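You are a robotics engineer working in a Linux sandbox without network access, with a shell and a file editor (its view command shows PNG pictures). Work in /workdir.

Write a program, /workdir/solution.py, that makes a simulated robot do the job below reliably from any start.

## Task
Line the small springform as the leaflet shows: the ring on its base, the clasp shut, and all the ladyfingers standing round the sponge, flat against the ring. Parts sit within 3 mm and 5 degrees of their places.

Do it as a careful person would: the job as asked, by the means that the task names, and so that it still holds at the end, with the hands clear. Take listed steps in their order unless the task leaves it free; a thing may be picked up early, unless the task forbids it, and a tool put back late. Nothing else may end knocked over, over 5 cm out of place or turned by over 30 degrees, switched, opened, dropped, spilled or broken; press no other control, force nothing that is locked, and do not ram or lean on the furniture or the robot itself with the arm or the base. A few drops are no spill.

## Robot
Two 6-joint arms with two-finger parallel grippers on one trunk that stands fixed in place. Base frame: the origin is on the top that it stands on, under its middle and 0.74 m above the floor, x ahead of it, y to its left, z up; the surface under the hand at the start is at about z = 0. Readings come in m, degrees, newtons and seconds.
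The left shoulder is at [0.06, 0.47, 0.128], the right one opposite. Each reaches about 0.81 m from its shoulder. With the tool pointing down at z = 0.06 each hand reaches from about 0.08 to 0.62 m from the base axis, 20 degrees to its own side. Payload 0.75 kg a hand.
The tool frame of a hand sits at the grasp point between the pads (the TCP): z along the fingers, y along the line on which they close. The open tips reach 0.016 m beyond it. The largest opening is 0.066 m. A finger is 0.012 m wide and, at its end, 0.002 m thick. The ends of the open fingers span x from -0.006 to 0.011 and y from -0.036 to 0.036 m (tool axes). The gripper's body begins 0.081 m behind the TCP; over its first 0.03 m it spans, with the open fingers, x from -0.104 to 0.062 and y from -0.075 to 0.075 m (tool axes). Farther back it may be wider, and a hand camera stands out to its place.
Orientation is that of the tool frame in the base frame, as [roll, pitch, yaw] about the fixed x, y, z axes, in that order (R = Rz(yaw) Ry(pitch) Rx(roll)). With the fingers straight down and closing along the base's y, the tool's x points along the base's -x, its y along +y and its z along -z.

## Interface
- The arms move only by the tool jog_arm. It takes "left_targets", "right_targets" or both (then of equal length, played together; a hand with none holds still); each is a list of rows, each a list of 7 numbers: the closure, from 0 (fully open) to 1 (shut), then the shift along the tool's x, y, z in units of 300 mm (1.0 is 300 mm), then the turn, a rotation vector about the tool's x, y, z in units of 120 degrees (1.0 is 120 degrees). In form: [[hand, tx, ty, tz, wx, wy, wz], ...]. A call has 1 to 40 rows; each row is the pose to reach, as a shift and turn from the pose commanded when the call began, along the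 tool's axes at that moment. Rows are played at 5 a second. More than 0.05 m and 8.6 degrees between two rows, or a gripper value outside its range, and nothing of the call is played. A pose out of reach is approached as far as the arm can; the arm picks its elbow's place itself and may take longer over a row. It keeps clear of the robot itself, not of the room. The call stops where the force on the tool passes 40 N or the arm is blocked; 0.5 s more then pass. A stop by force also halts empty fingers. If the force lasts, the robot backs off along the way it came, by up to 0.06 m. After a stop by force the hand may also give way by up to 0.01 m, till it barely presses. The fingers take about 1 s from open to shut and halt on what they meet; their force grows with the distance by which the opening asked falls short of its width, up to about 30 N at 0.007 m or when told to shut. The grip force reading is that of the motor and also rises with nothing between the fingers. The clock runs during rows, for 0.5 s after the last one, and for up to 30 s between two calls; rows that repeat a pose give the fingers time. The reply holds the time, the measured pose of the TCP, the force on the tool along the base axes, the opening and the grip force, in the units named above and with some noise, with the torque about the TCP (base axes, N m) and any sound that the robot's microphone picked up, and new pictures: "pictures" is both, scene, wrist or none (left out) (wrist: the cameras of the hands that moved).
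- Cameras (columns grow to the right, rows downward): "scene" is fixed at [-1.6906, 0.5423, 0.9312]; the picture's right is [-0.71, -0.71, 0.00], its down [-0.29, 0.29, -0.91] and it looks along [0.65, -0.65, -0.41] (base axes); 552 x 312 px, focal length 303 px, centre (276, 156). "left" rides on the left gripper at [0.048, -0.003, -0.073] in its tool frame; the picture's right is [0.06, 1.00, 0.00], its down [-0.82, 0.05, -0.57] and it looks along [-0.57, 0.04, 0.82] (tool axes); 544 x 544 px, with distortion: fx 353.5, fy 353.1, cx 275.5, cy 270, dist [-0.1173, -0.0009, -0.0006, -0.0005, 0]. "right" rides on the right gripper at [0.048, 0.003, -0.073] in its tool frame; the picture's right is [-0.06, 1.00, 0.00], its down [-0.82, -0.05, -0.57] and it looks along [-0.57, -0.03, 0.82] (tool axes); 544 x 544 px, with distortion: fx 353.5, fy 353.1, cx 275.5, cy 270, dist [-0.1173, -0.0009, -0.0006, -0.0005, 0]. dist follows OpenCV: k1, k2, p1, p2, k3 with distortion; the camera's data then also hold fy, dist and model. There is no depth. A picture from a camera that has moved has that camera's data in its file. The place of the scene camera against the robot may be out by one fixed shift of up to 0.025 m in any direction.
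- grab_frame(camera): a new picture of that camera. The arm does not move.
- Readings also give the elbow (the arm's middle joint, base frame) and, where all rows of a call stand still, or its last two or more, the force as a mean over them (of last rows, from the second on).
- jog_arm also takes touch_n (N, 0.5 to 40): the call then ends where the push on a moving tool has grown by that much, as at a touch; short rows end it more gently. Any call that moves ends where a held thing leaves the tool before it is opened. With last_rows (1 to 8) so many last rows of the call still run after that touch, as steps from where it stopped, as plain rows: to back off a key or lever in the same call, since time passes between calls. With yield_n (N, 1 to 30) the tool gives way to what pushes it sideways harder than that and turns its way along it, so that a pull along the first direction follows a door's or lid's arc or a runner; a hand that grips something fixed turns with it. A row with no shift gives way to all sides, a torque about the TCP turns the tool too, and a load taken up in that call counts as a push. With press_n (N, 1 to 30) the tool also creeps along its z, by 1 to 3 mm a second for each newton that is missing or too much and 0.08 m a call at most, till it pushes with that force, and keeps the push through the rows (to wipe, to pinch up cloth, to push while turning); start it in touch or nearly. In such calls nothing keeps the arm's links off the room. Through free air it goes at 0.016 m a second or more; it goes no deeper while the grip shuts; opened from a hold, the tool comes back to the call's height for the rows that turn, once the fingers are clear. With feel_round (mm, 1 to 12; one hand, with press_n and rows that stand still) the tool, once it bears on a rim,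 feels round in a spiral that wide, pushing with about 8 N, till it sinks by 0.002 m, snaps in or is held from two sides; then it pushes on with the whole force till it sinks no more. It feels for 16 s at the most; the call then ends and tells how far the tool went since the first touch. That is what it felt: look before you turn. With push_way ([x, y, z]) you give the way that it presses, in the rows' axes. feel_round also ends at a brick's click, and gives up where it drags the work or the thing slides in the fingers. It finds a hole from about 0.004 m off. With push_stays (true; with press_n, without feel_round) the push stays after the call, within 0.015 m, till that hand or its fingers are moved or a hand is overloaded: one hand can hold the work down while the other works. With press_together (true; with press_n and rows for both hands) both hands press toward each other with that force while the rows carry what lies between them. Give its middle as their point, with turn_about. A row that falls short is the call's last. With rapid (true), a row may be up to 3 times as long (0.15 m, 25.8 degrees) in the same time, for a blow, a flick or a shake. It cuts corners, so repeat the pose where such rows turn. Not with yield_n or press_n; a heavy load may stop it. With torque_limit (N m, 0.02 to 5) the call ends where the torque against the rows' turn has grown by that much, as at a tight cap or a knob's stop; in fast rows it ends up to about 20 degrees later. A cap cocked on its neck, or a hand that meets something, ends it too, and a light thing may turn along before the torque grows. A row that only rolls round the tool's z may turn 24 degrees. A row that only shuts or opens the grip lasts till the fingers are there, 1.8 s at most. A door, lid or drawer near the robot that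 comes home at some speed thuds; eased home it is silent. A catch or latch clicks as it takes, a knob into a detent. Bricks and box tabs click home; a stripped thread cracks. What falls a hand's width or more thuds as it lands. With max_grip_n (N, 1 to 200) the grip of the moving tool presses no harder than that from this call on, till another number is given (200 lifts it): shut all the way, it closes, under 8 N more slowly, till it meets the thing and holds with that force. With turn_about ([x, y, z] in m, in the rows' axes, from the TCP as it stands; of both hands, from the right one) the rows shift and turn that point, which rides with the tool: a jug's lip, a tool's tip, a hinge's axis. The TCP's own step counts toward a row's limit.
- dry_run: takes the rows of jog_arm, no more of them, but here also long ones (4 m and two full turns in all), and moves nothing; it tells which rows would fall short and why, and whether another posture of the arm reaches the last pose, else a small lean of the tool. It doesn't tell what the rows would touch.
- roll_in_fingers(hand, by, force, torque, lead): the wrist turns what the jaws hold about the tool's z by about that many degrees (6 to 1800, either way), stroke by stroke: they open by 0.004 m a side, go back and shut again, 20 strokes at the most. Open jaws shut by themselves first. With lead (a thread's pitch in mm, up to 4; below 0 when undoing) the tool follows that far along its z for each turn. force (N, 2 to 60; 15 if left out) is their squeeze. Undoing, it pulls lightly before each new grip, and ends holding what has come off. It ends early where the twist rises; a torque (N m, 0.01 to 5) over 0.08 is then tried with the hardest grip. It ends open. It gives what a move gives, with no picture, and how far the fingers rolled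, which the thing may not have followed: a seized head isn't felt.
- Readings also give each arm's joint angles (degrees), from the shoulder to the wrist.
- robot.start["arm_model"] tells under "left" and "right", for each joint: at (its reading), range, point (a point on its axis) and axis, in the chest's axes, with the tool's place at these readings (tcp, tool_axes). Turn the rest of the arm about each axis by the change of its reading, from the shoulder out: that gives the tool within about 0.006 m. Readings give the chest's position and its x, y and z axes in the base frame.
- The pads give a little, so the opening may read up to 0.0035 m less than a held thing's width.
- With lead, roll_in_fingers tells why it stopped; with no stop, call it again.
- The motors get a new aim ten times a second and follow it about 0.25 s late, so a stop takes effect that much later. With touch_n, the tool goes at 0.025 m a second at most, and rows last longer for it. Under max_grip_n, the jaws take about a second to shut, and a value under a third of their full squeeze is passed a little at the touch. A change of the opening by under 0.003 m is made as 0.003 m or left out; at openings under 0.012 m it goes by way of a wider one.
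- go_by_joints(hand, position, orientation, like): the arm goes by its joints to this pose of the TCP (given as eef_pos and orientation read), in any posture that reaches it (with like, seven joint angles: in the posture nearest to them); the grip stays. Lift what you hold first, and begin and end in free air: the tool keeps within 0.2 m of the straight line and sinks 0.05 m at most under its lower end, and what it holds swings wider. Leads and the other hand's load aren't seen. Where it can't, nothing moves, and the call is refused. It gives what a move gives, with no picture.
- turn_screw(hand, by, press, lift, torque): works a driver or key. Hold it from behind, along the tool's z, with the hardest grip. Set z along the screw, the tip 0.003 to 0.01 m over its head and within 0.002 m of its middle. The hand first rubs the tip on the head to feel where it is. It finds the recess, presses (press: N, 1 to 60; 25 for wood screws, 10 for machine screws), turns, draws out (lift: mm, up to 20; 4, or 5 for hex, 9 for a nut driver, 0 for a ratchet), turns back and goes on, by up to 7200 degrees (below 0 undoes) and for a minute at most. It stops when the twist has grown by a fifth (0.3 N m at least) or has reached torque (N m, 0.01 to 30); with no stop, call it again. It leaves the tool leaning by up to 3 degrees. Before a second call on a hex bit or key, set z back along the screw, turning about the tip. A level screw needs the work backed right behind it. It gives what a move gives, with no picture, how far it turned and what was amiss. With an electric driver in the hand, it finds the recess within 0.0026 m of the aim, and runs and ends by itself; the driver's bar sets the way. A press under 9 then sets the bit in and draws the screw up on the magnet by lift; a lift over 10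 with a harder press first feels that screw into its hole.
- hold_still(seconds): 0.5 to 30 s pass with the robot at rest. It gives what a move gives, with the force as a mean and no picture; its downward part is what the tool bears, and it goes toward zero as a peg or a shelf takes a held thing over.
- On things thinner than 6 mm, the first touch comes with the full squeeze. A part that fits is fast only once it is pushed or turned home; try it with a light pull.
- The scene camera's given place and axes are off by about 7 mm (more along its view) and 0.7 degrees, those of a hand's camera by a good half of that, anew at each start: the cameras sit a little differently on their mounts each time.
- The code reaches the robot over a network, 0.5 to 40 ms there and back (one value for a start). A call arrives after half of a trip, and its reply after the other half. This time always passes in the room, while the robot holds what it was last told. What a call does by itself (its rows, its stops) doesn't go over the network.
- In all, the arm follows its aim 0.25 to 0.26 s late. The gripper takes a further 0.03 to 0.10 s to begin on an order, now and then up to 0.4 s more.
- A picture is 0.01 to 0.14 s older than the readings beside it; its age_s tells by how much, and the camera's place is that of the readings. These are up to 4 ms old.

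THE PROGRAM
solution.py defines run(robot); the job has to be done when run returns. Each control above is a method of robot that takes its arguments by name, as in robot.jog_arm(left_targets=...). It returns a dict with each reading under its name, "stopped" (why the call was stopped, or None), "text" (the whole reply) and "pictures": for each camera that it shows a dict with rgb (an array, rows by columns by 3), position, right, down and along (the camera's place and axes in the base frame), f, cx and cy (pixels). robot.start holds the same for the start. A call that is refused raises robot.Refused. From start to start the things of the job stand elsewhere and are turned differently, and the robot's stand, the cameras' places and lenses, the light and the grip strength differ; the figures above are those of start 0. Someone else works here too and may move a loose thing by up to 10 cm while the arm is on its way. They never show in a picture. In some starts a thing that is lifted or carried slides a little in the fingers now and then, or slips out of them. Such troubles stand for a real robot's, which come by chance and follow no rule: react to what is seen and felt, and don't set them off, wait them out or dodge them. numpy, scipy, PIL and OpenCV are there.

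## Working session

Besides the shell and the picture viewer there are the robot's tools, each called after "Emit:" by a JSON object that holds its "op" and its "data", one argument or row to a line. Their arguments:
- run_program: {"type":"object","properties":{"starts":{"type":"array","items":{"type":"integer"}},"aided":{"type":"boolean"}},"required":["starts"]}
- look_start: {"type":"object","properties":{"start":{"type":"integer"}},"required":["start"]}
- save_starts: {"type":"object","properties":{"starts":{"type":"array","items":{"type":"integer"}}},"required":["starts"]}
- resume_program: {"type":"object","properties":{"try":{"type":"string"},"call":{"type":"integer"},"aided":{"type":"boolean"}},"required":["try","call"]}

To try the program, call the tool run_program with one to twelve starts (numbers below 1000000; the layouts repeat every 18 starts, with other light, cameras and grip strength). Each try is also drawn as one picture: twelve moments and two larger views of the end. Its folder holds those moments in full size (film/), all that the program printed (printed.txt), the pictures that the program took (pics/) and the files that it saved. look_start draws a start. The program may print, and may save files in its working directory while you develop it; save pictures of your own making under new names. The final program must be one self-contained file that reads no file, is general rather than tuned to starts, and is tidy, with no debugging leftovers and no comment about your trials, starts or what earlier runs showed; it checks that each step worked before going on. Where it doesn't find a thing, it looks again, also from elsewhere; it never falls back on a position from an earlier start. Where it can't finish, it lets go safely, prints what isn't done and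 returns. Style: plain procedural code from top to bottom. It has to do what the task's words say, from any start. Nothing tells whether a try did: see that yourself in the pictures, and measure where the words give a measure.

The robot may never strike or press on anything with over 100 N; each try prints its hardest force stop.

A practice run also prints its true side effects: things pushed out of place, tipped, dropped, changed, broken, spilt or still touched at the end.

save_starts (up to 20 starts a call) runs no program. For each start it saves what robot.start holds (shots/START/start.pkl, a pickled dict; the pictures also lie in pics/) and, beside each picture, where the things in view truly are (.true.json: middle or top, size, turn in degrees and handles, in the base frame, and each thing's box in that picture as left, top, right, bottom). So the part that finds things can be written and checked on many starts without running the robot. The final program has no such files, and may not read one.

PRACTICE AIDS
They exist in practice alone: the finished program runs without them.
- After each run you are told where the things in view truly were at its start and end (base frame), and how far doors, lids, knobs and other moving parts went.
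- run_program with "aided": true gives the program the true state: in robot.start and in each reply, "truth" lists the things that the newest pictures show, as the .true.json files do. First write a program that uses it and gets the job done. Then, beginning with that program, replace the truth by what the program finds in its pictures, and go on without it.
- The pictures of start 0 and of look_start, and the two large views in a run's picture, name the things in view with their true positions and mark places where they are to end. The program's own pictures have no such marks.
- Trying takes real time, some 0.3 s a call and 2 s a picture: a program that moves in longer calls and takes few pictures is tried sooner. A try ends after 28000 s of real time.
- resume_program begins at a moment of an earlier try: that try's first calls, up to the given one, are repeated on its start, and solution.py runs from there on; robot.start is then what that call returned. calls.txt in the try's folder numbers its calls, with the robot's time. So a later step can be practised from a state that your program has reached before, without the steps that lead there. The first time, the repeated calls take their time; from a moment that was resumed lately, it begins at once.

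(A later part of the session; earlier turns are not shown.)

```bash
cd /workdir; ls; ls dev runs; cat dev/p1_core.py
```

```text
dev
pics
runs
shots
solution.py
start0
tab.py
dev:
e1.py
e2.py
e3.py
e4.py
fing.pkl
fitb.py
fitc.py
fitc2.py
fitf.py
fitk.py
fitl.py
fitr.py
fitr2.py
geo.py
lib0.py
lib1.py
p1_core.py
p2_vision.py
plot.py
rackV.pkl
rackV2.pkl
ringV.pkl
show.py
t1.py
t2.py
t3.py
t4.py
t5.py

runs:
002_start1
003_start0
004_start0
004_start4
005_start0
006_start0
"""Line a small springform: ring on the base, clasp shut, twelve ladyfingers round the sponge.

The left hand sets the ring on the base, shuts the clasp and brings the pan within reach of the
right hand, which stands the ladyfingers in it. The arms' readings are off by some degrees, so
every picture is matched against outlines of the parts, and one Kalman filter keeps track of the
arms' errors and of where the parts are.

Lengths are in mm, angles in radians, and poses are 4 x 4 matrices.
"""
import cv2
import numpy as np
from scipy.spatial.transform import Rotation

DEG = np.pi / 180
HANDS = ("left", "right")
SIDE = {"left": -1, "right": 1}

# The arms
UPPER_ARM, ELBOW_OFFSET, FOREARM, HAND_LENGTH = 300.0, 59.5, 300.0, 199.8
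MAX_STRETCH = 598.0
JOINT_LOW = np.array([-171, -100, 5, -171, -101, -171]) * DEG
JOINT_HIGH = np.array([171, 68, 174, 171, 123, 171]) * DEG
JOINT_FRICTION = np.array([0.24, 0.60, 0.40, 0.18, 0.15, 0.28]) * DEG
JOINT_SAG = np.array([0, 0.3, 0.7, 0, 0.1, 0]) * DEG
FULL_OPENING = 66.0
FINGERTIP = 15.0

# The parts
FLANGE_RADIUS, FLANGE_TOP, FLOOR_TOP = 70.0, 3.0, 10.5
SPONGE_RADIUS, SPONGE_TOP = 48.0, 30.0
RING_INSIDE, BEAD_RADIUS, BEAD, RING_HEIGHT = 61.3, 63.0, 1.5, 52.0
CLASP_PIVOT, LEVER_LENGTH = (12.0, -68.5, 28.0), 50.0
BISCUIT_HALF = np.array([14.0, 5.0, 40.0])
RACK_HALF, RACK_FLOOR, SOCKET_TOP = np.array([110.0, 55.0]), 12.0, 30.0
SOCKETS = [(x, y) for y in (-28.0, 28.0) for x in (-90.0, -54.0, -18.0, 18.0, 54.0, 90.0)]
BISCUITS = ["ladyfinger %d" % (k + 1) for k in range(len(SOCKETS))]
THINGS = ["base", "ring", "lever", "rack", "left fingers", "right fingers"] + BISCUITS

# An arm's errors: joint offsets, bending, its stand, the camera's mount and what is left over
OFFSETS, BENDING, STAND, MOUNT, SLACK = (slice(k, k + 6) for k in range(0, 30, 6))
SLACK_SIGMA = np.array([0.5] * 3 + [0.15 * DEG] * 3)
ARM_SIGMA = np.r_[np.array([1.5, 1.5, 1.5, 2.5, 2.5, 2.5]) * DEG, [0.7 * DEG] * 6,
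                  [2.0] * 3, [0.3 * DEG] * 3, [5.0] * 3, [0.4 * DEG] * 3, SLACK_SIGMA]
INDEX = {"left": np.arange(30), "right": np.arange(30, 60)}
INDEX.update({name: 60 + 6 * k + np.arange(6) for k, name in enumerate(THINGS)})

# What the program knows while it runs
belief = np.zeros(60 + 6 * len(THINGS))
spread = np.zeros((len(belief), len(belief)))
parent, anchor = {}, {}
joints, width, opening, aim, sag, last_look = {}, {}, {}, {}, {}, {}


class Trouble(Exception):
    """A step did not work."""


# ---------------------------------------------------------------- poses and kinematics

def pose(shift=(0, 0, 0), turn=(0, 0, 0)):
    frame = np.eye(4)
    frame[:3, :3] = cv2.Rodrigues(np.array(turn, float))[0]
    frame[:3, 3] = shift
    return frame


def nudge(six):
    return pose(six[:3], six[3:])


def twist(frame):
    return np.r_[frame[:3, 3], Rotation.from_matrix(frame[:3, :3]).as_rotvec()]


def inverse(frame):
    return np.linalg.inv(frame)


def apply(frame, points):
    return np.asarray(points, float) @ frame[:3, :3].T + frame[:3, 3]


def unit(vectors):
    return vectors / np.maximum(np.linalg.norm(vectors, axis=-1, keepdims=True), 1e-9)


def wrap(angle):
    return (angle + np.pi) % (2 * np.pi) - np.pi


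def bearing(vector):
    return np.arctan2(vector[1], vector[0])


def heading(frame):
    return bearing(frame[:2, 0])


def lean(frame):
    return np.arccos(np.clip(frame[2, 2], -1, 1))


def flat(x, y, z=0.0, yaw=0.0):
    return pose((x, y, z), (0, 0, yaw))


def raised(frame, height):
    return flat(0, 0, height) @ frame


def pointing_down(x, y, z, yaw, pitch=0.0):
    return flat(x, y, z, yaw) @ pose(turn=(0, np.pi + pitch, 0))


def shoulder(hand):
    return np.array([60.0, -470.0 * SIDE[hand], 128.0])


def forward(hand, q):
    return (pose(shoulder(hand), (0, 0, q[0])) @ pose(turn=(0, q[1], 0))
            @ pose((ELBOW_OFFSET, 0, UPPER_ARM), (0, q[2], 0)) @ pose((0, 0, FOREARM), (0, 0, q[3]))
            @ pose(turn=(0, q[4], 0)) @ pose((0, 0, HAND_LENGTH), (0, 0, q[5])))


def wrist_of(hand, frame):
    return frame[:3, 3] - HAND_LENGTH * frame[:3, 2] - shoulder(hand)


def backward(hand, frame):
    wrist = wrist_of(hand, frame)
    upper, kink = np.hypot(ELBOW_OFFSET, UPPER_ARM), np.arctan2(ELBOW_OFFSET, UPPER_ARM)
    bend = np.arccos(np.clip((wrist @ wrist - upper ** 2 - FOREARM ** 2) / (2 * upper * FOREARM), -1, 1))
    swing = bearing(wrist)
    lift = (np.arctan2(np.hypot(*wrist[:2]), wrist[2]) - kink
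            - np.arctan2(FOREARM * np.sin(bend), upper + FOREARM * np.cos(bend)))
    rest = pose(turn=(0, -lift - bend - kink, 0)) @ pose(turn=(0, 0, -swing)) @ frame
    return np.array([swing, lift, bend + kink, bearing(rest[:2, 2]), lean(rest),
                     np.arctan2(rest[2, 1], -rest[2, 0])])


def tool_pose(hand, q=None, state=belief):
    """Where the tool truly is at these joint readings."""
    q = joints[hand] if q is None else q
    errors = state[INDEX[hand]]
    give, slope = errors[BENDING], np.sin(q[1] + q[2])
    bent = [0, give[0] * (np.sin(q[1] + 0.2) + slope - 1), give[1] * (slope - 1),
            give[2] * np.sin(q[3]) + 0.3 * give[3] * np.sin(q[5]),
            give[4] * np.sin(q[1] + q[2] + q[4]) + 0.3 * give[5] * np.cos(q[5]), 0]
    return nudge(errors[STAND]) @ forward(hand, q + errors[OFFSETS] + bent) @ nudge(errors[SLACK])


def camera_mount(hand):
    side = SIDE[hand]
    return (pose((47.8, 2.8 * side, -73.5), (2.4 * side * DEG, 0, 0)) @ pose(turn=(0, -35.03 * DEG, 0))
            @ pose(turn=(0, 0, (90 + 4.18 * side) * DEG)))


def camera_pose(hand, state=belief):
    return tool_pose(hand, state=state) @ camera_mount(hand) @ nudge(state[INDEX[hand]][MOUNT])


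def reading_for(hand, goal):
    """The tool pose that is read when the tool is truly at the goal."""
    reading = goal
    for _ in range(5):
        q = backward(hand, reading)
        reading = goal @ inverse(tool_pose(hand, q)) @ forward(hand, q)
    return reading


def in_reach(hand, goal, margin=0.0):
    reading = reading_for(hand, goal)
    q = backward(hand, reading)
    return bool(np.linalg.norm(wrist_of(hand, reading)) < MAX_STRETCH - margin
                and np.all(q > JOINT_LOW + margin * DEG / 2) and np.all(q < JOINT_HIGH - margin * DEG / 2))


# ---------------------------------------------------------------- where things are

def place_of(name, state=belief):
    if name is None:
        return np.eye(4)
    if name in HANDS:
        return tool_pose(name, state=state)
    return place_of(parent[name], state) @ anchor[name] @ nudge(state[INDEX[name]])


def relative(name, other):
    return inverse(place_of(other)) @ place_of(name)


def loosen(name, mm, degrees):
    """Allow that a thing has moved by about this much along and about its own axes."""
    sigma = np.r_[np.broadcast_to(mm, 3), np.broadcast_to(degrees, 3) * DEG]
    spread[INDEX[name], INDEX[name]] += sigma ** 2


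def attach(name, holder, frame, mm, degrees):
    """From now on the thing is taken to ride on the holder (None: the table) at this pose."""
    parent[name], anchor[name] = holder, frame
    belief[INDEX[name]] = 0
    spread[INDEX[name], :] = 0
    spread[:, INDEX[name]] = 0
    loosen(name, mm, degrees)


def riders(name):
    """The thing and all that rides on it."""
    return [name] + [rider for other in parent if parent[other] == name for rider in riders(other)]


def remember():
    return belief.copy(), spread.copy(), dict(parent), dict(anchor)


def recall(memory):
    belief[:], spread[:] = memory[:2]
    for table, kept in zip((parent, anchor), memory[2:]):
        table.clear()
        table.update(kept)


# ---------------------------------------------------------------- moving

def take_readings(reply):
    for hand in HANDS:
        turn = Rotation.from_euler("xyz", reply[hand + "_orientation"], degrees=True).as_rotvec()
        joints[hand] = backward(hand, pose(np.array(reply[hand + "_eef_pos"]) * 1000, turn))
        width[hand] = reply[hand + "_width"] * 1000


def play(robot, hand, path, **options):
    """Play commanded tool poses, five a second. A stop on the way raises Trouble."""
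    while path:
        steps = []
        for frame in path[:40]:
            step = twist(inverse(aim[hand]) @ frame)
            if np.linalg.norm(step[3:]) > 160 * DEG:
                break
            steps.append(step)
        closure = 1 - opening[hand] / FULL_OPENING
        rows = [np.r_[closure, step[:3] / 300, step[3:] / (120 * DEG)].tolist() for step in steps]
        aim[hand], path = path[len(rows) - 1], path[len(rows):]
        reply = robot.jog_arm(**{hand + "_targets": rows}, **options)
        take_readings(reply)
        if reply["stopped"] or "out of reach" in reply["text"]:
            aim[hand] = forward(hand, joints[hand] - sag[hand])
            raise Trouble("the %s arm was stopped: %s" % (hand, reply["stopped"] or "out of reach"))


def path_to(hand, command, stride):
    """Commanded poses on a straight line to these joint angles; the wrist turns as its joints allow."""
    begin, end = backward(hand, aim[hand]), forward(hand, command)[:3, 3]
    fine = [forward(hand, begin + part * (command - begin)) for part in np.linspace(0, 1, 9)]
    turn = 8 * max(np.linalg.norm(twist(inverse(a) @ b)[3:]) for a, b in zip(fine, fine[1:]))
    count = int(max(np.linalg.norm(end - aim[hand][:3, 3]) / stride, turn / (7.5 * DEG))) + 1
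    path = []
    for part in np.arange(1, count + 1) / count:
        frame = forward(hand, begin + part * (command - begin))
        frame[:3, 3] = (1 - part) * aim[hand][:3, 3] + part * end
        path.append(frame)
    return path


def joint_moves(hand, goal, tip):
    """Joint changes toward the goal. Joints that need to turn too little to come unstuck stay,
    and the others make up for them at the tip, a point in the tool's frame."""
    q = joints[hand]
    target = backward(hand, reading_for(hand, goal))
    if np.abs(target - q).max() > 10 * DEG:
        return target - q
    there = inverse(tool_pose(hand, target) @ pose(tip))
    effect = np.array([twist(there @ tool_pose(hand, target + step) @ pose(tip)) for step in np.eye(6) * 1e-5]).T
    effect *= np.array([1, 1, 1, 30, 30, 30])[:, None] / 1e-5
    moves, free = target - q, np.ones(6, bool)
    for least in ([0, 0, 0, 0.6, 0, 0.9], [0.025, 0.03, 0.03, 0, 0.03, 0]):
        free &= np.abs(moves) > np.array(least) * DEG
        moves = np.zeros(6)
        moves[free] = np.linalg.lstsq(effect[:, free], effect @ (target - q), rcond=None)[0]
    return moves


def move(robot, hand, goal, stride=25.0, tip=(0, 0, FINGERTIP), rest=1):
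    """Go straight to a true tool pose, aiming past it by the joints' friction and sag."""
    if not in_reach(hand, goal):
        raise Trouble("the %s hand cannot reach %s" % (hand, np.round(goal[:3, 3])))
    moves = joint_moves(hand, goal, tip)
    target = joints[hand] + moves
    command = np.where(moves != 0, target - sag[hand] + JOINT_FRICTION * np.sign(moves), backward(hand, aim[hand]))
    path = path_to(hand, command, stride)
    play(robot, hand, path + path[-1:] * rest)
    sag[hand] = sag[hand] + 0.6 * np.clip(joints[hand] - target, -DEG, DEG) * (moves != 0)


def grip(robot, hand, gap, force=200, rows=4):
    opening[hand] = gap
    play(robot, hand, [aim[hand]] * rows, max_grip_n=force)
```

```bash
cd /workdir; cat dev/p2_vision.py; echo ------; cat dev/lib1.py
```

```text
# ---------------------------------------------------------------- outlines of the parts
# An outline is a list of (points, tangents, colour) in the part's own frame, seen from the eye.
# It runs anticlockwise round the part; colour weighs red, green and blue so that their sum rises
# on the way out of the part. A colour of None accepts any change.

WARMER, COOLER, DARKER, LIGHTER = (1, 0, -1), (-1, 0, 1), (-1, 0, 0.3), (0.5, 0.5, 0)


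def circle(radius, z, count=120):
    angle = np.arange(count) * 2 * np.pi / count
    return (np.c_[radius * np.cos(angle), radius * np.sin(angle), np.full(count, float(z))],
            np.c_[-np.sin(angle), np.cos(angle), np.zeros(count)])


def arc(eye, radius, z, colour, facing=(-9, 9), rounding=0.0):
    """The part of a round edge over which the eye leans outward by a slope within facing."""
    points, tangents = circle(radius, z)
    slope = (points[:, :2] @ eye[:2] / radius - radius) / max(eye[2] - z, 1)
    keep = (slope > facing[0]) & (slope <= facing[1])
    points = points + rounding * unit(np.cross(tangents, eye - points))
    return points[keep], tangents[keep], colour


def line(begin, end, count, colour, inset=0.05):
    begin, end = np.array(begin, float), np.array(end, float)
    part = np.linspace(inset, 1 - inset, count)[:, None]
    return begin + part * (end - begin), np.tile(unit(end - begin), (count, 1)), colour


def base_outline(eye):
    return [arc(eye, FLANGE_RADIUS, FLANGE_TOP - 0.3, WARMER, (-9, 0)),
            arc(eye, FLANGE_RADIUS - 0.1, 1.2, WARMER, (0, 9)),
            arc(eye, SPONGE_RADIUS - 4.5, SPONGE_TOP - 4.5, COOLER, (-9, -0.05), 5.0),
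            arc(eye, SPONGE_RADIUS, FLOOR_TOP, COOLER, (0.05, 9))]


def ring_outline(eye):
    top = RING_HEIGHT - BEAD
    edges = [arc(eye, BEAD_RADIUS, top, WARMER, (-9, -0.03), BEAD), arc(eye, BEAD_RADIUS, top, COOLER, (0.05, 9), -BEAD)]
    if parent["ring"] != "base":
        edges.append(arc(eye, RING_INSIDE, 0, DARKER, (-9, -0.05)))
    return edges


def lever_outline():
    return [line((5, -1.5, 9), (42, -1.5, 9), 12, WARMER), line((42, 1.5, 9), (5, 1.5, 9), 12, WARMER)]


def rack_outline(eye):
    corners = np.array([(1, -1), (1, 1), (-1, 1), (-1, -1), (1, -1)]) * RACK_HALF
    edges = []
    for begin, end in zip(corners, corners[1:]):
        along = end - begin
        slope = unit(np.array([along[1], -along[0]])) @ (eye[:2] - begin) / eye[2]
        z = 0 if slope > 0 else RACK_FLOOR
        points, tangents, colour = line((*begin, z), (*end, z), int(np.linalg.norm(along) / 4), WARMER, 0.02)
        above = points[:, :2] + (eye - points)[:, :2] * (SOCKET_TOP - z) / (eye[2] - z)
        keep = ~np.all(np.abs(above[:, None] - SOCKETS) < (14, 19.5), axis=2).any(axis=1)
        edges.append((points[keep], tangents[keep], colour))
    return edges


def biscuit_mesh():
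    cap, angle = np.meshgrid(np.linspace(0, np.pi / 2, 8), (np.arange(40) + 0.5) * np.pi / 20)
    across = [np.sign(part) * np.abs(part) ** 0.87 for part in (np.cos(angle), np.sin(angle))]
    end = np.stack([(10.4 + 3.6 * np.cos(cap)) * across[0], (4.0 + 1.05 * np.cos(cap)) * across[1],
                    31 + 9 * np.sin(cap)], -1).reshape(-1, 3)
    return np.vstack([end, end * (1, 1, -1)])


BISCUIT_MESH = biscuit_mesh()


def biscuit_outline(name, eye):
    toward = unit(eye)
    right = unit(np.cross((0.3, 0.9, 0.1), toward))
    rays = BISCUIT_MESH - eye
    seen = np.c_[rays @ right, rays @ np.cross(toward, right)] / -(rays @ toward)[:, None]
    hull = cv2.convexHull((seen * 1000).astype(np.float32), returnPoints=False)[:, 0]
    hull = np.r_[hull, hull[0]]
    run = np.r_[0, np.cumsum(np.linalg.norm(np.diff(seen[hull], axis=0), axis=1))]
    count = int(np.clip(run[-1] * 110, 40, 120))
    where = np.interp((np.arange(count) + 0.5) / count * run[-1], run, np.arange(len(hull)))
    begin, end = BISCUIT_MESH[hull[where.astype(int)]], BISCUIT_MESH[hull[where.astype(int) + 1]]
    points = begin + (where % 1)[:, None] * (end - begin)
    points[:, :2] *= 1 - 0.047 * np.maximum(0, 1 - (points[:, 2:] / 30) ** 2)
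    keep = points[:, 2] > (-18 if parent[name] == "rack" else -50)
    return [(points[keep], unit(end - begin)[keep], None)]


def finger_corners(hand, side):
    """Along a finger's outline: up its ridge, the ridge's end, both ends of the tip, up its far edge."""
    corners = np.array([(13.7, 13.1, -9.8), (9.05, 1.2, 15.2), (9.05, 0, 15.2), (-1.05, 0, 15.2), (-15.4, 3.9, -24.8)])
    return (corners + (0, width[hand] / 2, 0)) * (1, side, 1)


def fingers_outline(hand):
    edges = []
    for side in (1, -1):
        corners = finger_corners(hand, side)
        edges += [line(*corners[[k, k + 1][::side]], 14, LIGHTER, 0.12) for k in (0, 2, 3)]
    return edges


def outline(name, eye):
    if name in BISCUITS:
        return biscuit_outline(name, eye)
    if name.endswith("fingers"):
        return fingers_outline(parent[name])
    if name == "lever":
        return lever_outline()
    return {"base": base_outline, "ring": ring_outline, "rack": rack_outline}[name](eye)


def solids(name):
    """Upright oval tubes that block the view: half axes, bottom, top and the share that is hollow."""
    if name in BISCUITS:
        return [(15.5, 6.3, -40, 41, 0)]
    if name == "ring":
        return [(65.5, 65.5, 0, RING_HEIGHT + 0.5, 0.92)]
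    if name == "base":
        return [(49, 49, 0, SPONGE_TOP, 0)]
    return []


def own_solids(name):
    return {"ring": [(62.6, 62.6, 1, RING_HEIGHT - 4, 0.99)], "base": [(47.3, 47.3, 0, 24, 0), (60, 60, 0, 9, 0)]}.get(name, [])


def blocked(eye, points, solid):
    half_x, half_y, bottom, top, hollow = solid
    rise = eye[2] - points[:, 2] + 1e-6
    ends = np.clip(np.sort([(bottom - points[:, 2]) / rise, (top - points[:, 2]) / rise], axis=0), 0, 1)
    start, ray = points[:, :2] / (half_x, half_y), (eye - points)[:, :2] / (half_x, half_y)
    nearest = np.clip(-np.sum(start * ray, 1) / (np.sum(ray * ray, 1) + 1e-9), *ends)
    least, first, last = (np.linalg.norm(start + part[:, None] * ray, axis=1) for part in (nearest, *ends))
    return (ends[1] > ends[0]) & (least < 1) & (np.maximum(first, last) > hollow)


# ---------------------------------------------------------------- pictures

def look(robot, hand):
    """Take a picture. The further the arm has moved, the less its left-over error is known."""
    view = dict(robot.grab_frame(camera=hand)["pictures"][hand], hand=hand)
    frame = np.eye(4)
    frame[:3] = np.c_[view["right"], view["down"], view["along"], np.zeros(3)]
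    reading = nudge(twist(frame)) @ inverse(camera_mount(hand))
    take_readings(robot.hold_still(seconds=0.5))
    kept = np.exp(-np.linalg.norm(joints[hand] - last_look[hand]) / (40 * DEG) - 0.02)
    slack = INDEX[hand][SLACK]
    belief[slack] *= kept
    spread[slack, :] *= kept
    spread[:, slack] *= kept
    spread[slack, slack] += (1 - kept ** 2) * SLACK_SIGMA ** 2
    last_look[hand] = joints[hand]
    view["image"] = view["rgb"].astype(np.float32)
    return view


------
import numpy as np, pickle, cv2, time
from scipy.spatial.transform import Rotation as Rot
np.set_printoptions(precision=2,suppress=True,linewidth=200)
CMD={}; LAST={}; GRIP={'left':0.0,'right':0.0}; LOG=[]
SIDE={'left':-1,'right':1}
LO=np.radians([-175,-104,2,-175,-105,-175]); HI=np.radians([175,70,178,175,126,175])
def Rz(a): c,s=np.cos(a),np.sin(a); return np.array([[c,-s,0],[s,c,0],[0,0,1]])
def Ry(a): c,s=np.cos(a),np.sin(a); return np.array([[c,0,s],[0,1,0],[-s,0,c]])
def fk(h,q):
    R1=Rz(q[0]); R3=R1@Ry(q[1]+q[2]); R=R3@Rz(q[3])@Ry(q[4])@Rz(q[5])
    return np.array([0.06,-0.47*SIDE[h],0.128])+R1@Ry(q[1])@[0.0595,0,0.3]+0.3*R3[:,2]+0.1998*R[:,2],R
def ik(h,p,R):
    w=p-0.1998*R[:,2]-[0.06,-0.47*SIDE[h],0.128]
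    a=np.hypot(0.0595,0.3); o=np.arctan2(0.0595,0.3); d=np.linalg.norm(w)
    if d>a+0.3-0.004: return None
    q1=np.arctan2(w[1],w[0]); e=np.arccos((d*d-a*a-0.09)/(0.6*a))
    q2=np.arctan2(np.hypot(w[0],w[1]),w[2])-np.arctan2(0.3*np.sin(e),a+0.3*np.cos(e))-o
    M=(Rz(q1)@Ry(q2+e+o)).T@R
    q=np.array([q1,q2,e+o,np.arctan2(M[1,2],M[0,2]),np.arccos(M[2,2]),np.arctan2(M[2,1],-M[2,0])])
    return q if np.all(q>LO+.02) and np.all(q<HI-.02) else None
def joints(r,h):
    s=SIDE[h]; return np.radians(np.array(r[h+'_joint angles'])[[0,1,3,4,5,6]]*[s,1,1,s,1,s])
def pose_of(r,h):
    return np.array(r[h+'_eef_pos'],float), Rot.from_euler('xyz',r[h+'_orientation'],degrees=True).as_matrix()
def down(yaw=0,pitch=0,roll=0):
    return Rot.from_euler('z',yaw,degrees=True).as_matrix()@np.diag([-1.,1,-1])@Rot.from_euler('y',pitch,degrees=True).as_matrix()@Rot.from_euler('x',roll,degrees=True).as_matrix()
def init(robot):
    for h in ('left','right'): CMD[h]=pose_of(robot.start,h)
    note('start',robot.start)
def note(tag,r):
    LAST.update(r); d=dict(r); d['tag']=tag; d['cmd']=dict(CMD); LOG.append(d)
def play(robot,h,poses,g=None,tag='',**kw):
    p0,R0=CMD[h]
    if g is not None: GRIP[h]=g
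    rows=[[GRIP[h],*(R0.T@(p-p0)/0.3),*(Rot.from_matrix(R0.T@R).as_rotvec(degrees=True)/120)] for p,R in poses]
    r=robot.jog_arm(**{h+'_targets':[[float(x) for x in q] for q in rows]},**kw)
    p,R=CMD[h]=poses[-1]; note(tag,r)
    pm,Rm=pose_of(r,h)
    say(len(LOG)-1,tag,h,'t',r['time'],'err mm',((pm-p)*1000).round(1),'deg',Rot.from_matrix(Rm@R.T).as_rotvec(degrees=True).round(1),'F',r[h+'_ft_force'],'w',r[h+'_width'],r[h+'_finger_force'],r['stopped'],[l for l in r['text'].split('\n') if not l.startswith(('time','left_','right_','chest')) and 'joints allow' not in l])
    return r
def move(robot,h,p,R,g=None,step=0.03,deg=7,hold=0,tag='',**kw):
    p0,R0=CMD[h]; p=np.array(p,float)
    w=Rot.from_matrix(R0.T@R).as_rotvec()
    n=max(1,int(np.ceil(max(np.linalg.norm(p-p0)/step,np.degrees(np.linalg.norm(w))/deg))))
    poses=[(p0+(p-p0)*k/n,R0@Rot.from_rotvec(w*k/n).as_matrix()) for k in list(range(1,n+1))+[n]*hold]
    if any(ik(h,*x) is None for x in poses): say("skip",tag,p); return None
    return play(robot,h,poses,g,tag,**kw)
def look_at(robot,h,target,dist,yaw,pitch,v=-0.45,g=None,tag='',roll=0):
    R=down(yaw,pitch,roll)
    ray=np.array([-0.57,0,0.82])+v*np.array([-0.82,0,-0.57]); ray/=np.linalg.norm(ray)
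    p=np.array(target)-R@(np.array([0.048,0,-0.073])+dist*ray)
    return move(robot,h,p,R,g,hold=2,pictures='wrist',tag=tag)
def dump():
    pickle.dump(LOG,open('log.pkl','wb'))
def thing(name,r=None):
    return [t for t in (r or LAST)['truth'] if t['name']==name]
def say(*a):
    with open('say.txt','a') as f: print(*a,file=f)
```

```bash
cd /workdir; cat dev/geo.py dev/show.py dev/plot.py; python3 - <<'E'
import pickle
L=pickle.load(open('runs/004_start0/log.pkl','rb'))
for i,d in enumerate(L):
    print(i,d['tag'],list(d.get('pictures',{}).keys()),d.get('left_eef_pos'),d.get('right_eef_pos'))
d=L[3]
print(d['text'])
print({k:(v if k!='rgb' else v.shape) for k,v in list(d['pictures'].values())[0].items()})
for t in L[0]['truth']: print(t)
print(L[0].keys())
E
```

```text
import numpy as np, pickle, cv2, itertools
from scipy.spatial.transform import Rotation as Rot
from scipy.optimize import least_squares
np.set_printoptions(precision=4,suppress=True,linewidth=170)
def cam_of(p):
    R=np.array([p['right'],p['down'],p['along']]).T
    return np.array(p['position'],float),Rot.from_matrix(R).as_matrix()
def proj(P,c,R,p):
    q=(np.asarray(P)-c)@R; x=q[...,0]/q[...,2]; y=q[...,1]/q[...,2]; r=x*x+y*y
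    k1,k2,p1,p2,k3=p['dist']; s=1+k1*r+k2*r*r+k3*r**3
    return np.stack([p['f']*(x*s+2*p1*x*y+p2*(r+2*x*x))+p['cx'],p['fy']*(y*s+p1*(r+2*y*y)+2*p2*x*y)+p['cy']],-1)
def rz(d): return Rot.from_euler('z',d,degrees=True).as_matrix()
def corners(t):
    return np.array(t['centre'])+(np.array(list(itertools.product([-.5,.5],repeat=3)))*t['size'])@rz(t['yaw']).T
def fk(m,q):
    R=np.eye(3); t=np.zeros(3)
    for a,pt,d in zip(m['axis'],m['point'],np.array(q)-m['at']):
        if not np.any(a): continue
        Rj=Rot.from_rotvec(np.array(a)/np.linalg.norm(a)*np.radians(d)).as_matrix()
        t=t+R@(pt-Rj@pt); R=R@Rj
    return R@m['tcp']+t+[0,0,0.128], R@np.array(m['tool_axes']).T
def pose_of(r,h):
    return np.array(r[h+'_eef_pos'],float), Rot.from_euler('xyz',r[h+'_orientation'],degrees=True).as_matrix()
import sys,pickle,cv2,glob,numpy as np
from plot import sheet
run=glob.glob(f'../runs/{sys.argv[1]}*')[0]; L=pickle.load(open(run+'/log.pkl','rb')); n=int(sys.argv[2]); k=float(sys.argv[3]); H=int(sys.argv[4]); ims=[]
for i,r in enumerate(L):
    if len(sys.argv)==5 or str(i) in sys.argv[5:] or r['tag'] in sys.argv[5:]:
        for h,p in (r.get('pictures') or {}).items():
            if h!='scene':
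                im=cv2.resize(p['rgb'][:H,:,::-1],None,fx=k,fy=k,interpolation=cv2.INTER_AREA); cv2.putText(im,f"{i}{h[0]} {r['tag']}",(3,im.shape[0]-6),0,0.5,(0,255,255),1); ims.append(im)
sheet(ims,n)
import numpy as np, cv2
COL=[(200,60,0),(0,140,0),(0,0,220),(180,0,180),(0,150,220),(120,120,0),(0,0,0)]
def panel(series,w=400,h=300,title='',lines=True):
    im=np.full((h,w,3),255,np.uint8)
    X=np.concatenate([np.ravel(s[0]) for s in series]); Y=np.concatenate([np.ravel(s[1]) for s in series])
    x0,x1,y0,y1=X.min(),X.max()+1e-9,Y.min(),Y.max()+1e-9
    for k,(x,y) in enumerate(series):
        P=np.c_[45+(np.array(x)-x0)/(x1-x0)*(w-55),h-20-(np.array(y)-y0)/(y1-y0)*(h-40)].round().astype(np.int32)
        if lines: cv2.polylines(im,[P],False,COL[k%7],1,cv2.LINE_AA)
        for p in P: cv2.circle(im,tuple(map(int,p)),1 if lines else 2,COL[k%7],-1)
    for t,p in [(title,(50,12)),('%.2f'%y1,(0,24)),('%.2f'%y0,(0,h-20)),('%.2f'%x0,(40,h-4)),('%.2f'%x1,(w-50,h-4))]: cv2.putText(im,t,p,0,0.4,(0,0,0),1,cv2.LINE_AA)
    return im
def sheet(ims,n,name='../pics/a.png'):
    ims=list(ims)
    while len(ims)%n: ims.append(np.zeros_like(ims[0]))
    cv2.imwrite(name,np.vstack([np.hstack(ims[i:i+n]) for i in range(0,len(ims),n)]))
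0 start ['scene', 'right', 'left'] [0.3461, 0.0652, 0.2154] [0.3894, -0.3925, 0.2589]
1 base ['left'] [0.3714, 0.0895, 0.1917] [0.3894, -0.3925, 0.2589]
2 base ['left'] [0.363, 0.0916, 0.1083] [0.3893, -0.3925, 0.2589]
3 base ['left'] [0.3036, 0.0899, 0.0896] [0.3893, -0.3926, 0.2588]
4 base ['left'] [0.309, 0.1309, 0.0834] [0.3893, -0.3926, 0.2588]
5 base ['left'] [0.35, 0.0804, 0.1371] [0.3892, -0.3926, 0.2587]
6 base ['left'] [0.3428, 0.078, 0.1307] [0.3892, -0.3926, 0.2587]
7 base ['left'] [0.3456, 0.0896, 0.1321] [0.3892, -0.3927, 0.2587]
8 base ['left'] [0.3443, 0.0919, 0.1318] [0.3891, -0.3927, 0.2587]
9 base ['left'] [0.3304, 0.0919, 0.2066] [0.3891, -0.3927, 0.2587]
10 ring ['left'] [0.3145, 0.4117, 0.2442] [0.3891, -0.3927, 0.2587]
11 ring ['left'] [0.3127, 0.411, 0.1675] [0.3891, -0.3927, 0.2587]
12 ring ['left'] [0.2258, 0.4116, 0.1351] [0.3891, -0.3927, 0.2587]
13 ring ['left'] [0.2237, 0.3777, 0.1003] [0.3891, -0.3927, 0.2587]
14 ring ['left'] [0.3055, 0.4085, 0.1637] [0.3891, -0.3927, 0.2587]
15 ring ['left'] [0.3086, 0.4098, 0.1651] [0.3891, -0.3927, 0.2587]
16 ring ['left'] [0.3316, 0.3709, 0.1554] [0.3891, -0.3927, 0.2587]
17 ring ['left'] [0.3024, 0.4006, 0.165] [0.3891, -0.3927, 0.2587]
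18 ring ['left'] [0.3076, 0.4004, 0.1618] [0.3891, -0.3927, 0.2587]
19 ring ['left'] [0.2739, 0.4113, 0.2373] [0.389, -0.3928, 0.2587]
20 rack ['right'] [0.2741, 0.4113, 0.2378] [0.3476, -0.2073, 0.2721]
21 rack ['right'] [0.2742, 0.4113, 0.2381] [0.3459, -0.2064, 0.1782]
22 rack ['right'] [0.2744, 0.4113, 0.2384] [0.2466, -0.2079, 0.1577]
23 rack ['right'] [0.2745, 0.4113, 0.2386] [0.2704, -0.3056, 0.1561]
24 rack ['right'] [0.2746, 0.4113, 0.2389] [0.3256, -0.2954, 0.1806]
25 rack ['right'] [0.2747, 0.4113, 0.2391] [0.3274, -0.2062, 0.1899]
26 rack ['right'] [0.2747, 0.4112, 0.2396] [0.3277, -0.2042, 0.1878]
27 rack ['right'] [0.2748, 0.4113, 0.24] [0.3211, -0.2125, 0.1873]
28 rack ['right'] [0.2748, 0.4114, 0.2401] [0.3222, -0.1987, 0.1901]
29 rack ['right'] [0.2748, 0.4114, 0.2403] [0.3238, -0.2039, 0.2059]
30 step [] [0.2748, 0.4115, 0.2403] [0.3239, -0.2038, 0.2061]
31 step ['right'] [0.2748, 0.4115, 0.2403] [0.3234, -0.2029, 0.2079]
32 step [] [0.2748, 0.4115, 0.2404] [0.3234, -0.2028, 0.208]
33 step ['right'] [0.2748, 0.4115, 0.2404] [0.3221, -0.2021, 0.2087]
34 step [] [0.2748, 0.4115, 0.2404] [0.3223, -0.2019, 0.2096]
35 step ['right'] [0.2748, 0.4115, 0.2404] [0.3212, -0.2005, 0.2095]
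36 step [] [0.2748, 0.4115, 0.2405] [0.3204, -0.1995, 0.2114]
37 step ['right'] [0.2748, 0.4115, 0.2405] [0.32, -0.199, 0.2114]
38 step [] [0.2748, 0.4115, 0.2405] [0.3197, -0.1987, 0.2116]
39 step ['right'] [0.2748, 0.4115, 0.2405] [0.3204, -0.1981, 0.2115]
40 step [] [0.2748, 0.4115, 0.2406] [0.3204, -0.1981, 0.2115]
41 step ['right'] [0.2748, 0.4115, 0.2406] [0.3226, -0.1986, 0.2115]
42 step [] [0.2748, 0.4115, 0.2406] [0.3232, -0.1993, 0.2114]
43 step ['right'] [0.2748, 0.4116, 0.2406] [0.324, -0.2, 0.2112]
44 step [] [0.2748, 0.4116, 0.2406] [0.3249, -0.2018, 0.21]
45 step ['right'] [0.2747, 0.4115, 0.2407] [0.3255, -0.2029, 0.2091]
46 step [] [0.2747, 0.4115, 0.2407] [0.3263, -0.204, 0.2095]
47 step ['right'] [0.2747, 0.4115, 0.2407] [0.3279, -0.205, 0.2104]
48 step [] [0.2747, 0.4115, 0.2407] [0.3285, -0.2061, 0.2103]
49 step ['right'] [0.2747, 0.4115, 0.2407] [0.3296, -0.2077, 0.2103]
50 step [] [0.2747, 0.4115, 0.2407] [0.3306, -0.2088, 0.2114]
51 step ['right'] [0.2747, 0.4115, 0.2408] [0.3318, -0.2105, 0.2116]
52 step [] [0.2747, 0.4115, 0.2408] [0.3322, -0.2112, 0.2115]
53 step ['right'] [0.2747, 0.4115, 0.2408] [0.3334, -0.2129, 0.2119]
54 step [] [0.2747, 0.4115, 0.2408] [0.3335, -0.2128, 0.212]
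55 step ['right'] [0.2747, 0.4115, 0.2408] [0.3325, -0.2135, 0.2115]
56 step [] [0.2747, 0.4115, 0.2408] [0.3316, -0.2127, 0.2115]
57 step ['right'] [0.2747, 0.4115, 0.2408] [0.3316, -0.2126, 0.2116]
58 step [] [0.2747, 0.4115, 0.2408] [0.3302, -0.2113, 0.2118]
59 step ['right'] [0.2747, 0.4116, 0.2409] [0.3284, -0.2109, 0.2129]
60 step [] [0.2747, 0.4116, 0.2409] [0.328, -0.2102, 0.2131]
61 step ['right'] [0.2747, 0.4116, 0.2409] [0.326, -0.2085, 0.2128]
62 step [] [0.2747, 0.4116, 0.2409] [0.326, -0.2076, 0.2126]
63 step ['right'] [0.2747, 0.4116, 0.2409] [0.3251, -0.2063, 0.2117]
64 step [] [0.2747, 0.4116, 0.2409] [0.3236, -0.2049, 0.2115]
65 step ['right'] [0.2747, 0.4116, 0.2409] [0.3232, -0.2032, 0.2115]
66 step [] [0.2747, 0.4116, 0.2409] [0.3226, -0.203, 0.2116]
67 step ['right'] [0.2747, 0.4116, 0.2409] [0.3217, -0.2016, 0.2126]
68 step [] [0.2747, 0.4116, 0.2409] [0.3207, -0.2006, 0.2127]
69 step ['right'] [0.2747, 0.4116, 0.241] [0.319, -0.1984, 0.2121]
70 hold [] [0.2747, 0.4116, 0.241] [0.3192, -0.1983, 0.2121]
71 hold [] [0.2747, 0.4116, 0.241] [0.3192, -0.1982, 0.2122]
72 hold [] [0.2746, 0.4116, 0.241] [0.3193, -0.1981, 0.2123]
73 hold [] [0.2746, 0.4116, 0.241] [0.3194, -0.1979, 0.2125]
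74 hold [] [0.2746, 0.4117, 0.2411] [0.3192, -0.1976, 0.2126]
75 hold [] [0.2746, 0.4117, 0.2411] [0.3193, -0.1973, 0.2125]
76 grab ['right'] None None
time: 4.8
left_eef_pos: [0.3036, 0.0899, 0.0896]
left_orientation: [179.5, 25.1, -179.9]
left_ft_force: [4.8, -9.0, -0.5]
left_mean force: [3.96, -9.36, -0.48]
left_wrist_torque: [0.11, 0.06, 0.03]
left_width: 0.0661
left_finger_force: 0.1
left_joint angles: [67.4, 16.6, 0.0, 98.7, -27.6, 58.2, 80.9]
left_elbow: [0.1152, 0.3379, 0.399]
right_eef_pos: [0.3893, -0.3926, 0.2588]
right_orientation: [-179.7, -1.0, -179.9]
right_ft_force: [1.6, 0.7, 1.6]
right_mean force: [1.48, 0.72, 0.86]
right_wrist_torque: [-0.08, 0.05, -0.03]
right_width: 0.0661
right_finger_force: 0.0
right_joint angles: [13.2, -3.1, 0.0, 87.7, 0.0, 96.5, 13.1]
right_elbow: [0.102, -0.46, 0.4309]
left joints allow a turn about the tool's z of: [250.0, -90.0]
chest position: [0.0, 0.0, 0.128]
chest axes: [[1.0, 0.0, 0.0], [0.0, 1.0, 0.0], [0.0, 0.0, 1.0]]
{'position': array([0.2289, 0.0849, 0.1362]), 'right': array([-0.0581,  0.9982, -0.0185]), 'down': array([0.4965, 0.0449, 0.8668]), 'along': array([ 0.8661,  0.0411, -0.4983]), 'f': 353.5, 'cx': 275.5, 'cy': 270.0, 'fy': 353.1, 'dist': array([-0.1173, -0.0009, -0.0006, -0.0005,  0.    ]), 'model': 'radial', 'age_s': 0.101, 'rgb': (544, 544, 3)}
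{'name': 'small pan base', 'centre': [0.344, 0.09, 0.015], 'size': [0.14, 0.14, 0.03], 'yaw': -75.0, 'tilt': 0, 'foot_top_z': [0.0, 0.03]}
{'name': 'small pan ring', 'centre': [0.309, 0.411, 0.026], 'size': [0.129, 0.13, 0.052], 'yaw': -70.0, 'tilt': 0, 'foot_top_z': [0.0, 0.052]}
{'name': 'ladyfinger', 'centre': [0.356, -0.295, 0.052], 'size': [0.028, 0.01, 0.08], 'yaw': -180.0, 'tilt': 0, 'foot_top_z': [0.012, 0.092]}
{'name': 'ladyfinger', 'centre': [0.356, -0.259, 0.052], 'size': [0.028, 0.01, 0.08], 'yaw': -180.0, 'tilt': 0, 'foot_top_z': [0.012, 0.092]}
{'name': 'ladyfinger', 'centre': [0.356, -0.223, 0.052], 'size': [0.028, 0.01, 0.08], 'yaw': -180.0, 'tilt': 0, 'foot_top_z': [0.012, 0.092]}
{'name': 'ladyfinger', 'centre': [0.356, -0.187, 0.052], 'size': [0.028, 0.01, 0.08], 'yaw': -180.0, 'tilt': 0, 'foot_top_z': [0.012, 0.092]}
{'name': 'ladyfinger', 'centre': [0.356, -0.151, 0.052], 'size': [0.028, 0.01, 0.08], 'yaw': -180.0, 'tilt': 0, 'foot_top_z': [0.012, 0.092]}
{'name': 'ladyfinger', 'centre': [0.356, -0.115, 0.052], 'size': [0.028, 0.01, 0.08], 'yaw': -180.0, 'tilt': 0, 'foot_top_z': [0.012, 0.092]}
{'name': 'ladyfinger', 'centre': [0.3, -0.295, 0.052], 'size': [0.028, 0.01, 0.08], 'yaw': -180.0, 'tilt': 0, 'foot_top_z': [0.012, 0.092]}
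{'name': 'ladyfinger', 'centre': [0.3, -0.259, 0.052], 'size': [0.028, 0.01, 0.08], 'yaw': -180.0, 'tilt': 0, 'foot_top_z': [0.012, 0.092]}
{'name': 'ladyfinger', 'centre': [0.3, -0.223, 0.052], 'size': [0.028, 0.01, 0.08], 'yaw': -180.0, 'tilt': 0, 'foot_top_z': [0.012, 0.092]}
{'name': 'ladyfinger', 'centre': [0.3, -0.187, 0.052], 'size': [0.028, 0.01, 0.08], 'yaw': -180.0, 'tilt': 0, 'foot_top_z': [0.012, 0.092]}
{'name': 'ladyfinger', 'centre': [0.3, -0.151, 0.052], 'size': [0.028, 0.01, 0.08], 'yaw': -180.0, 'tilt': 0, 'foot_top_z': [0.012, 0.092]}
{'name': 'ladyfinger', 'centre': [0.3, -0.115, 0.052], 'size': [0.028, 0.01, 0.08], 'yaw': -180.0, 'tilt': 0, 'foot_top_z': [0.012, 0.092]}
{'name': 'striped tea towel', 'centre': [0.37, -0.43, 0.023], 'corners': [[0.239, -0.458, 0.001], [0.214, -0.519, 0.001], [0.489, -0.426, 0.015], [0.48, -0.37, 0.009]], 'top_z': 0.065, 'own_corners': [[0.37, -0.462, 0.001], [0.48, -0.37, 0.009], [0.367, -0.375, 0.039], [0.214, -0.519, 0.001]], 'lies_open': 0.21}
{'name': 'springform leaflet', 'centre': [0.562, 0.089, 0.133], 'size': [0.42, 0.193, 0.265], 'yaw': -90.0, 'tilt': 0, 'foot_top_z': [0.0, 0.265]}
dict_keys(['stopped', 'text', 'time', 'left_eef_pos', 'left_orientation', 'left_ft_force', 'left_wrist_torque', 'left_width', 'left_finger_force', 'left_joint angles', 'left_elbow', 'right_eef_pos', 'right_orientation', 'right_ft_force', 'right_wrist_torque', 'right_width', 'right_finger_force', 'right_joint angles', 'right_elbow', 'chest position', 'chest axes', 'truth', 'pictures', 'arm_model', 'tag', 'cmd'])
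```

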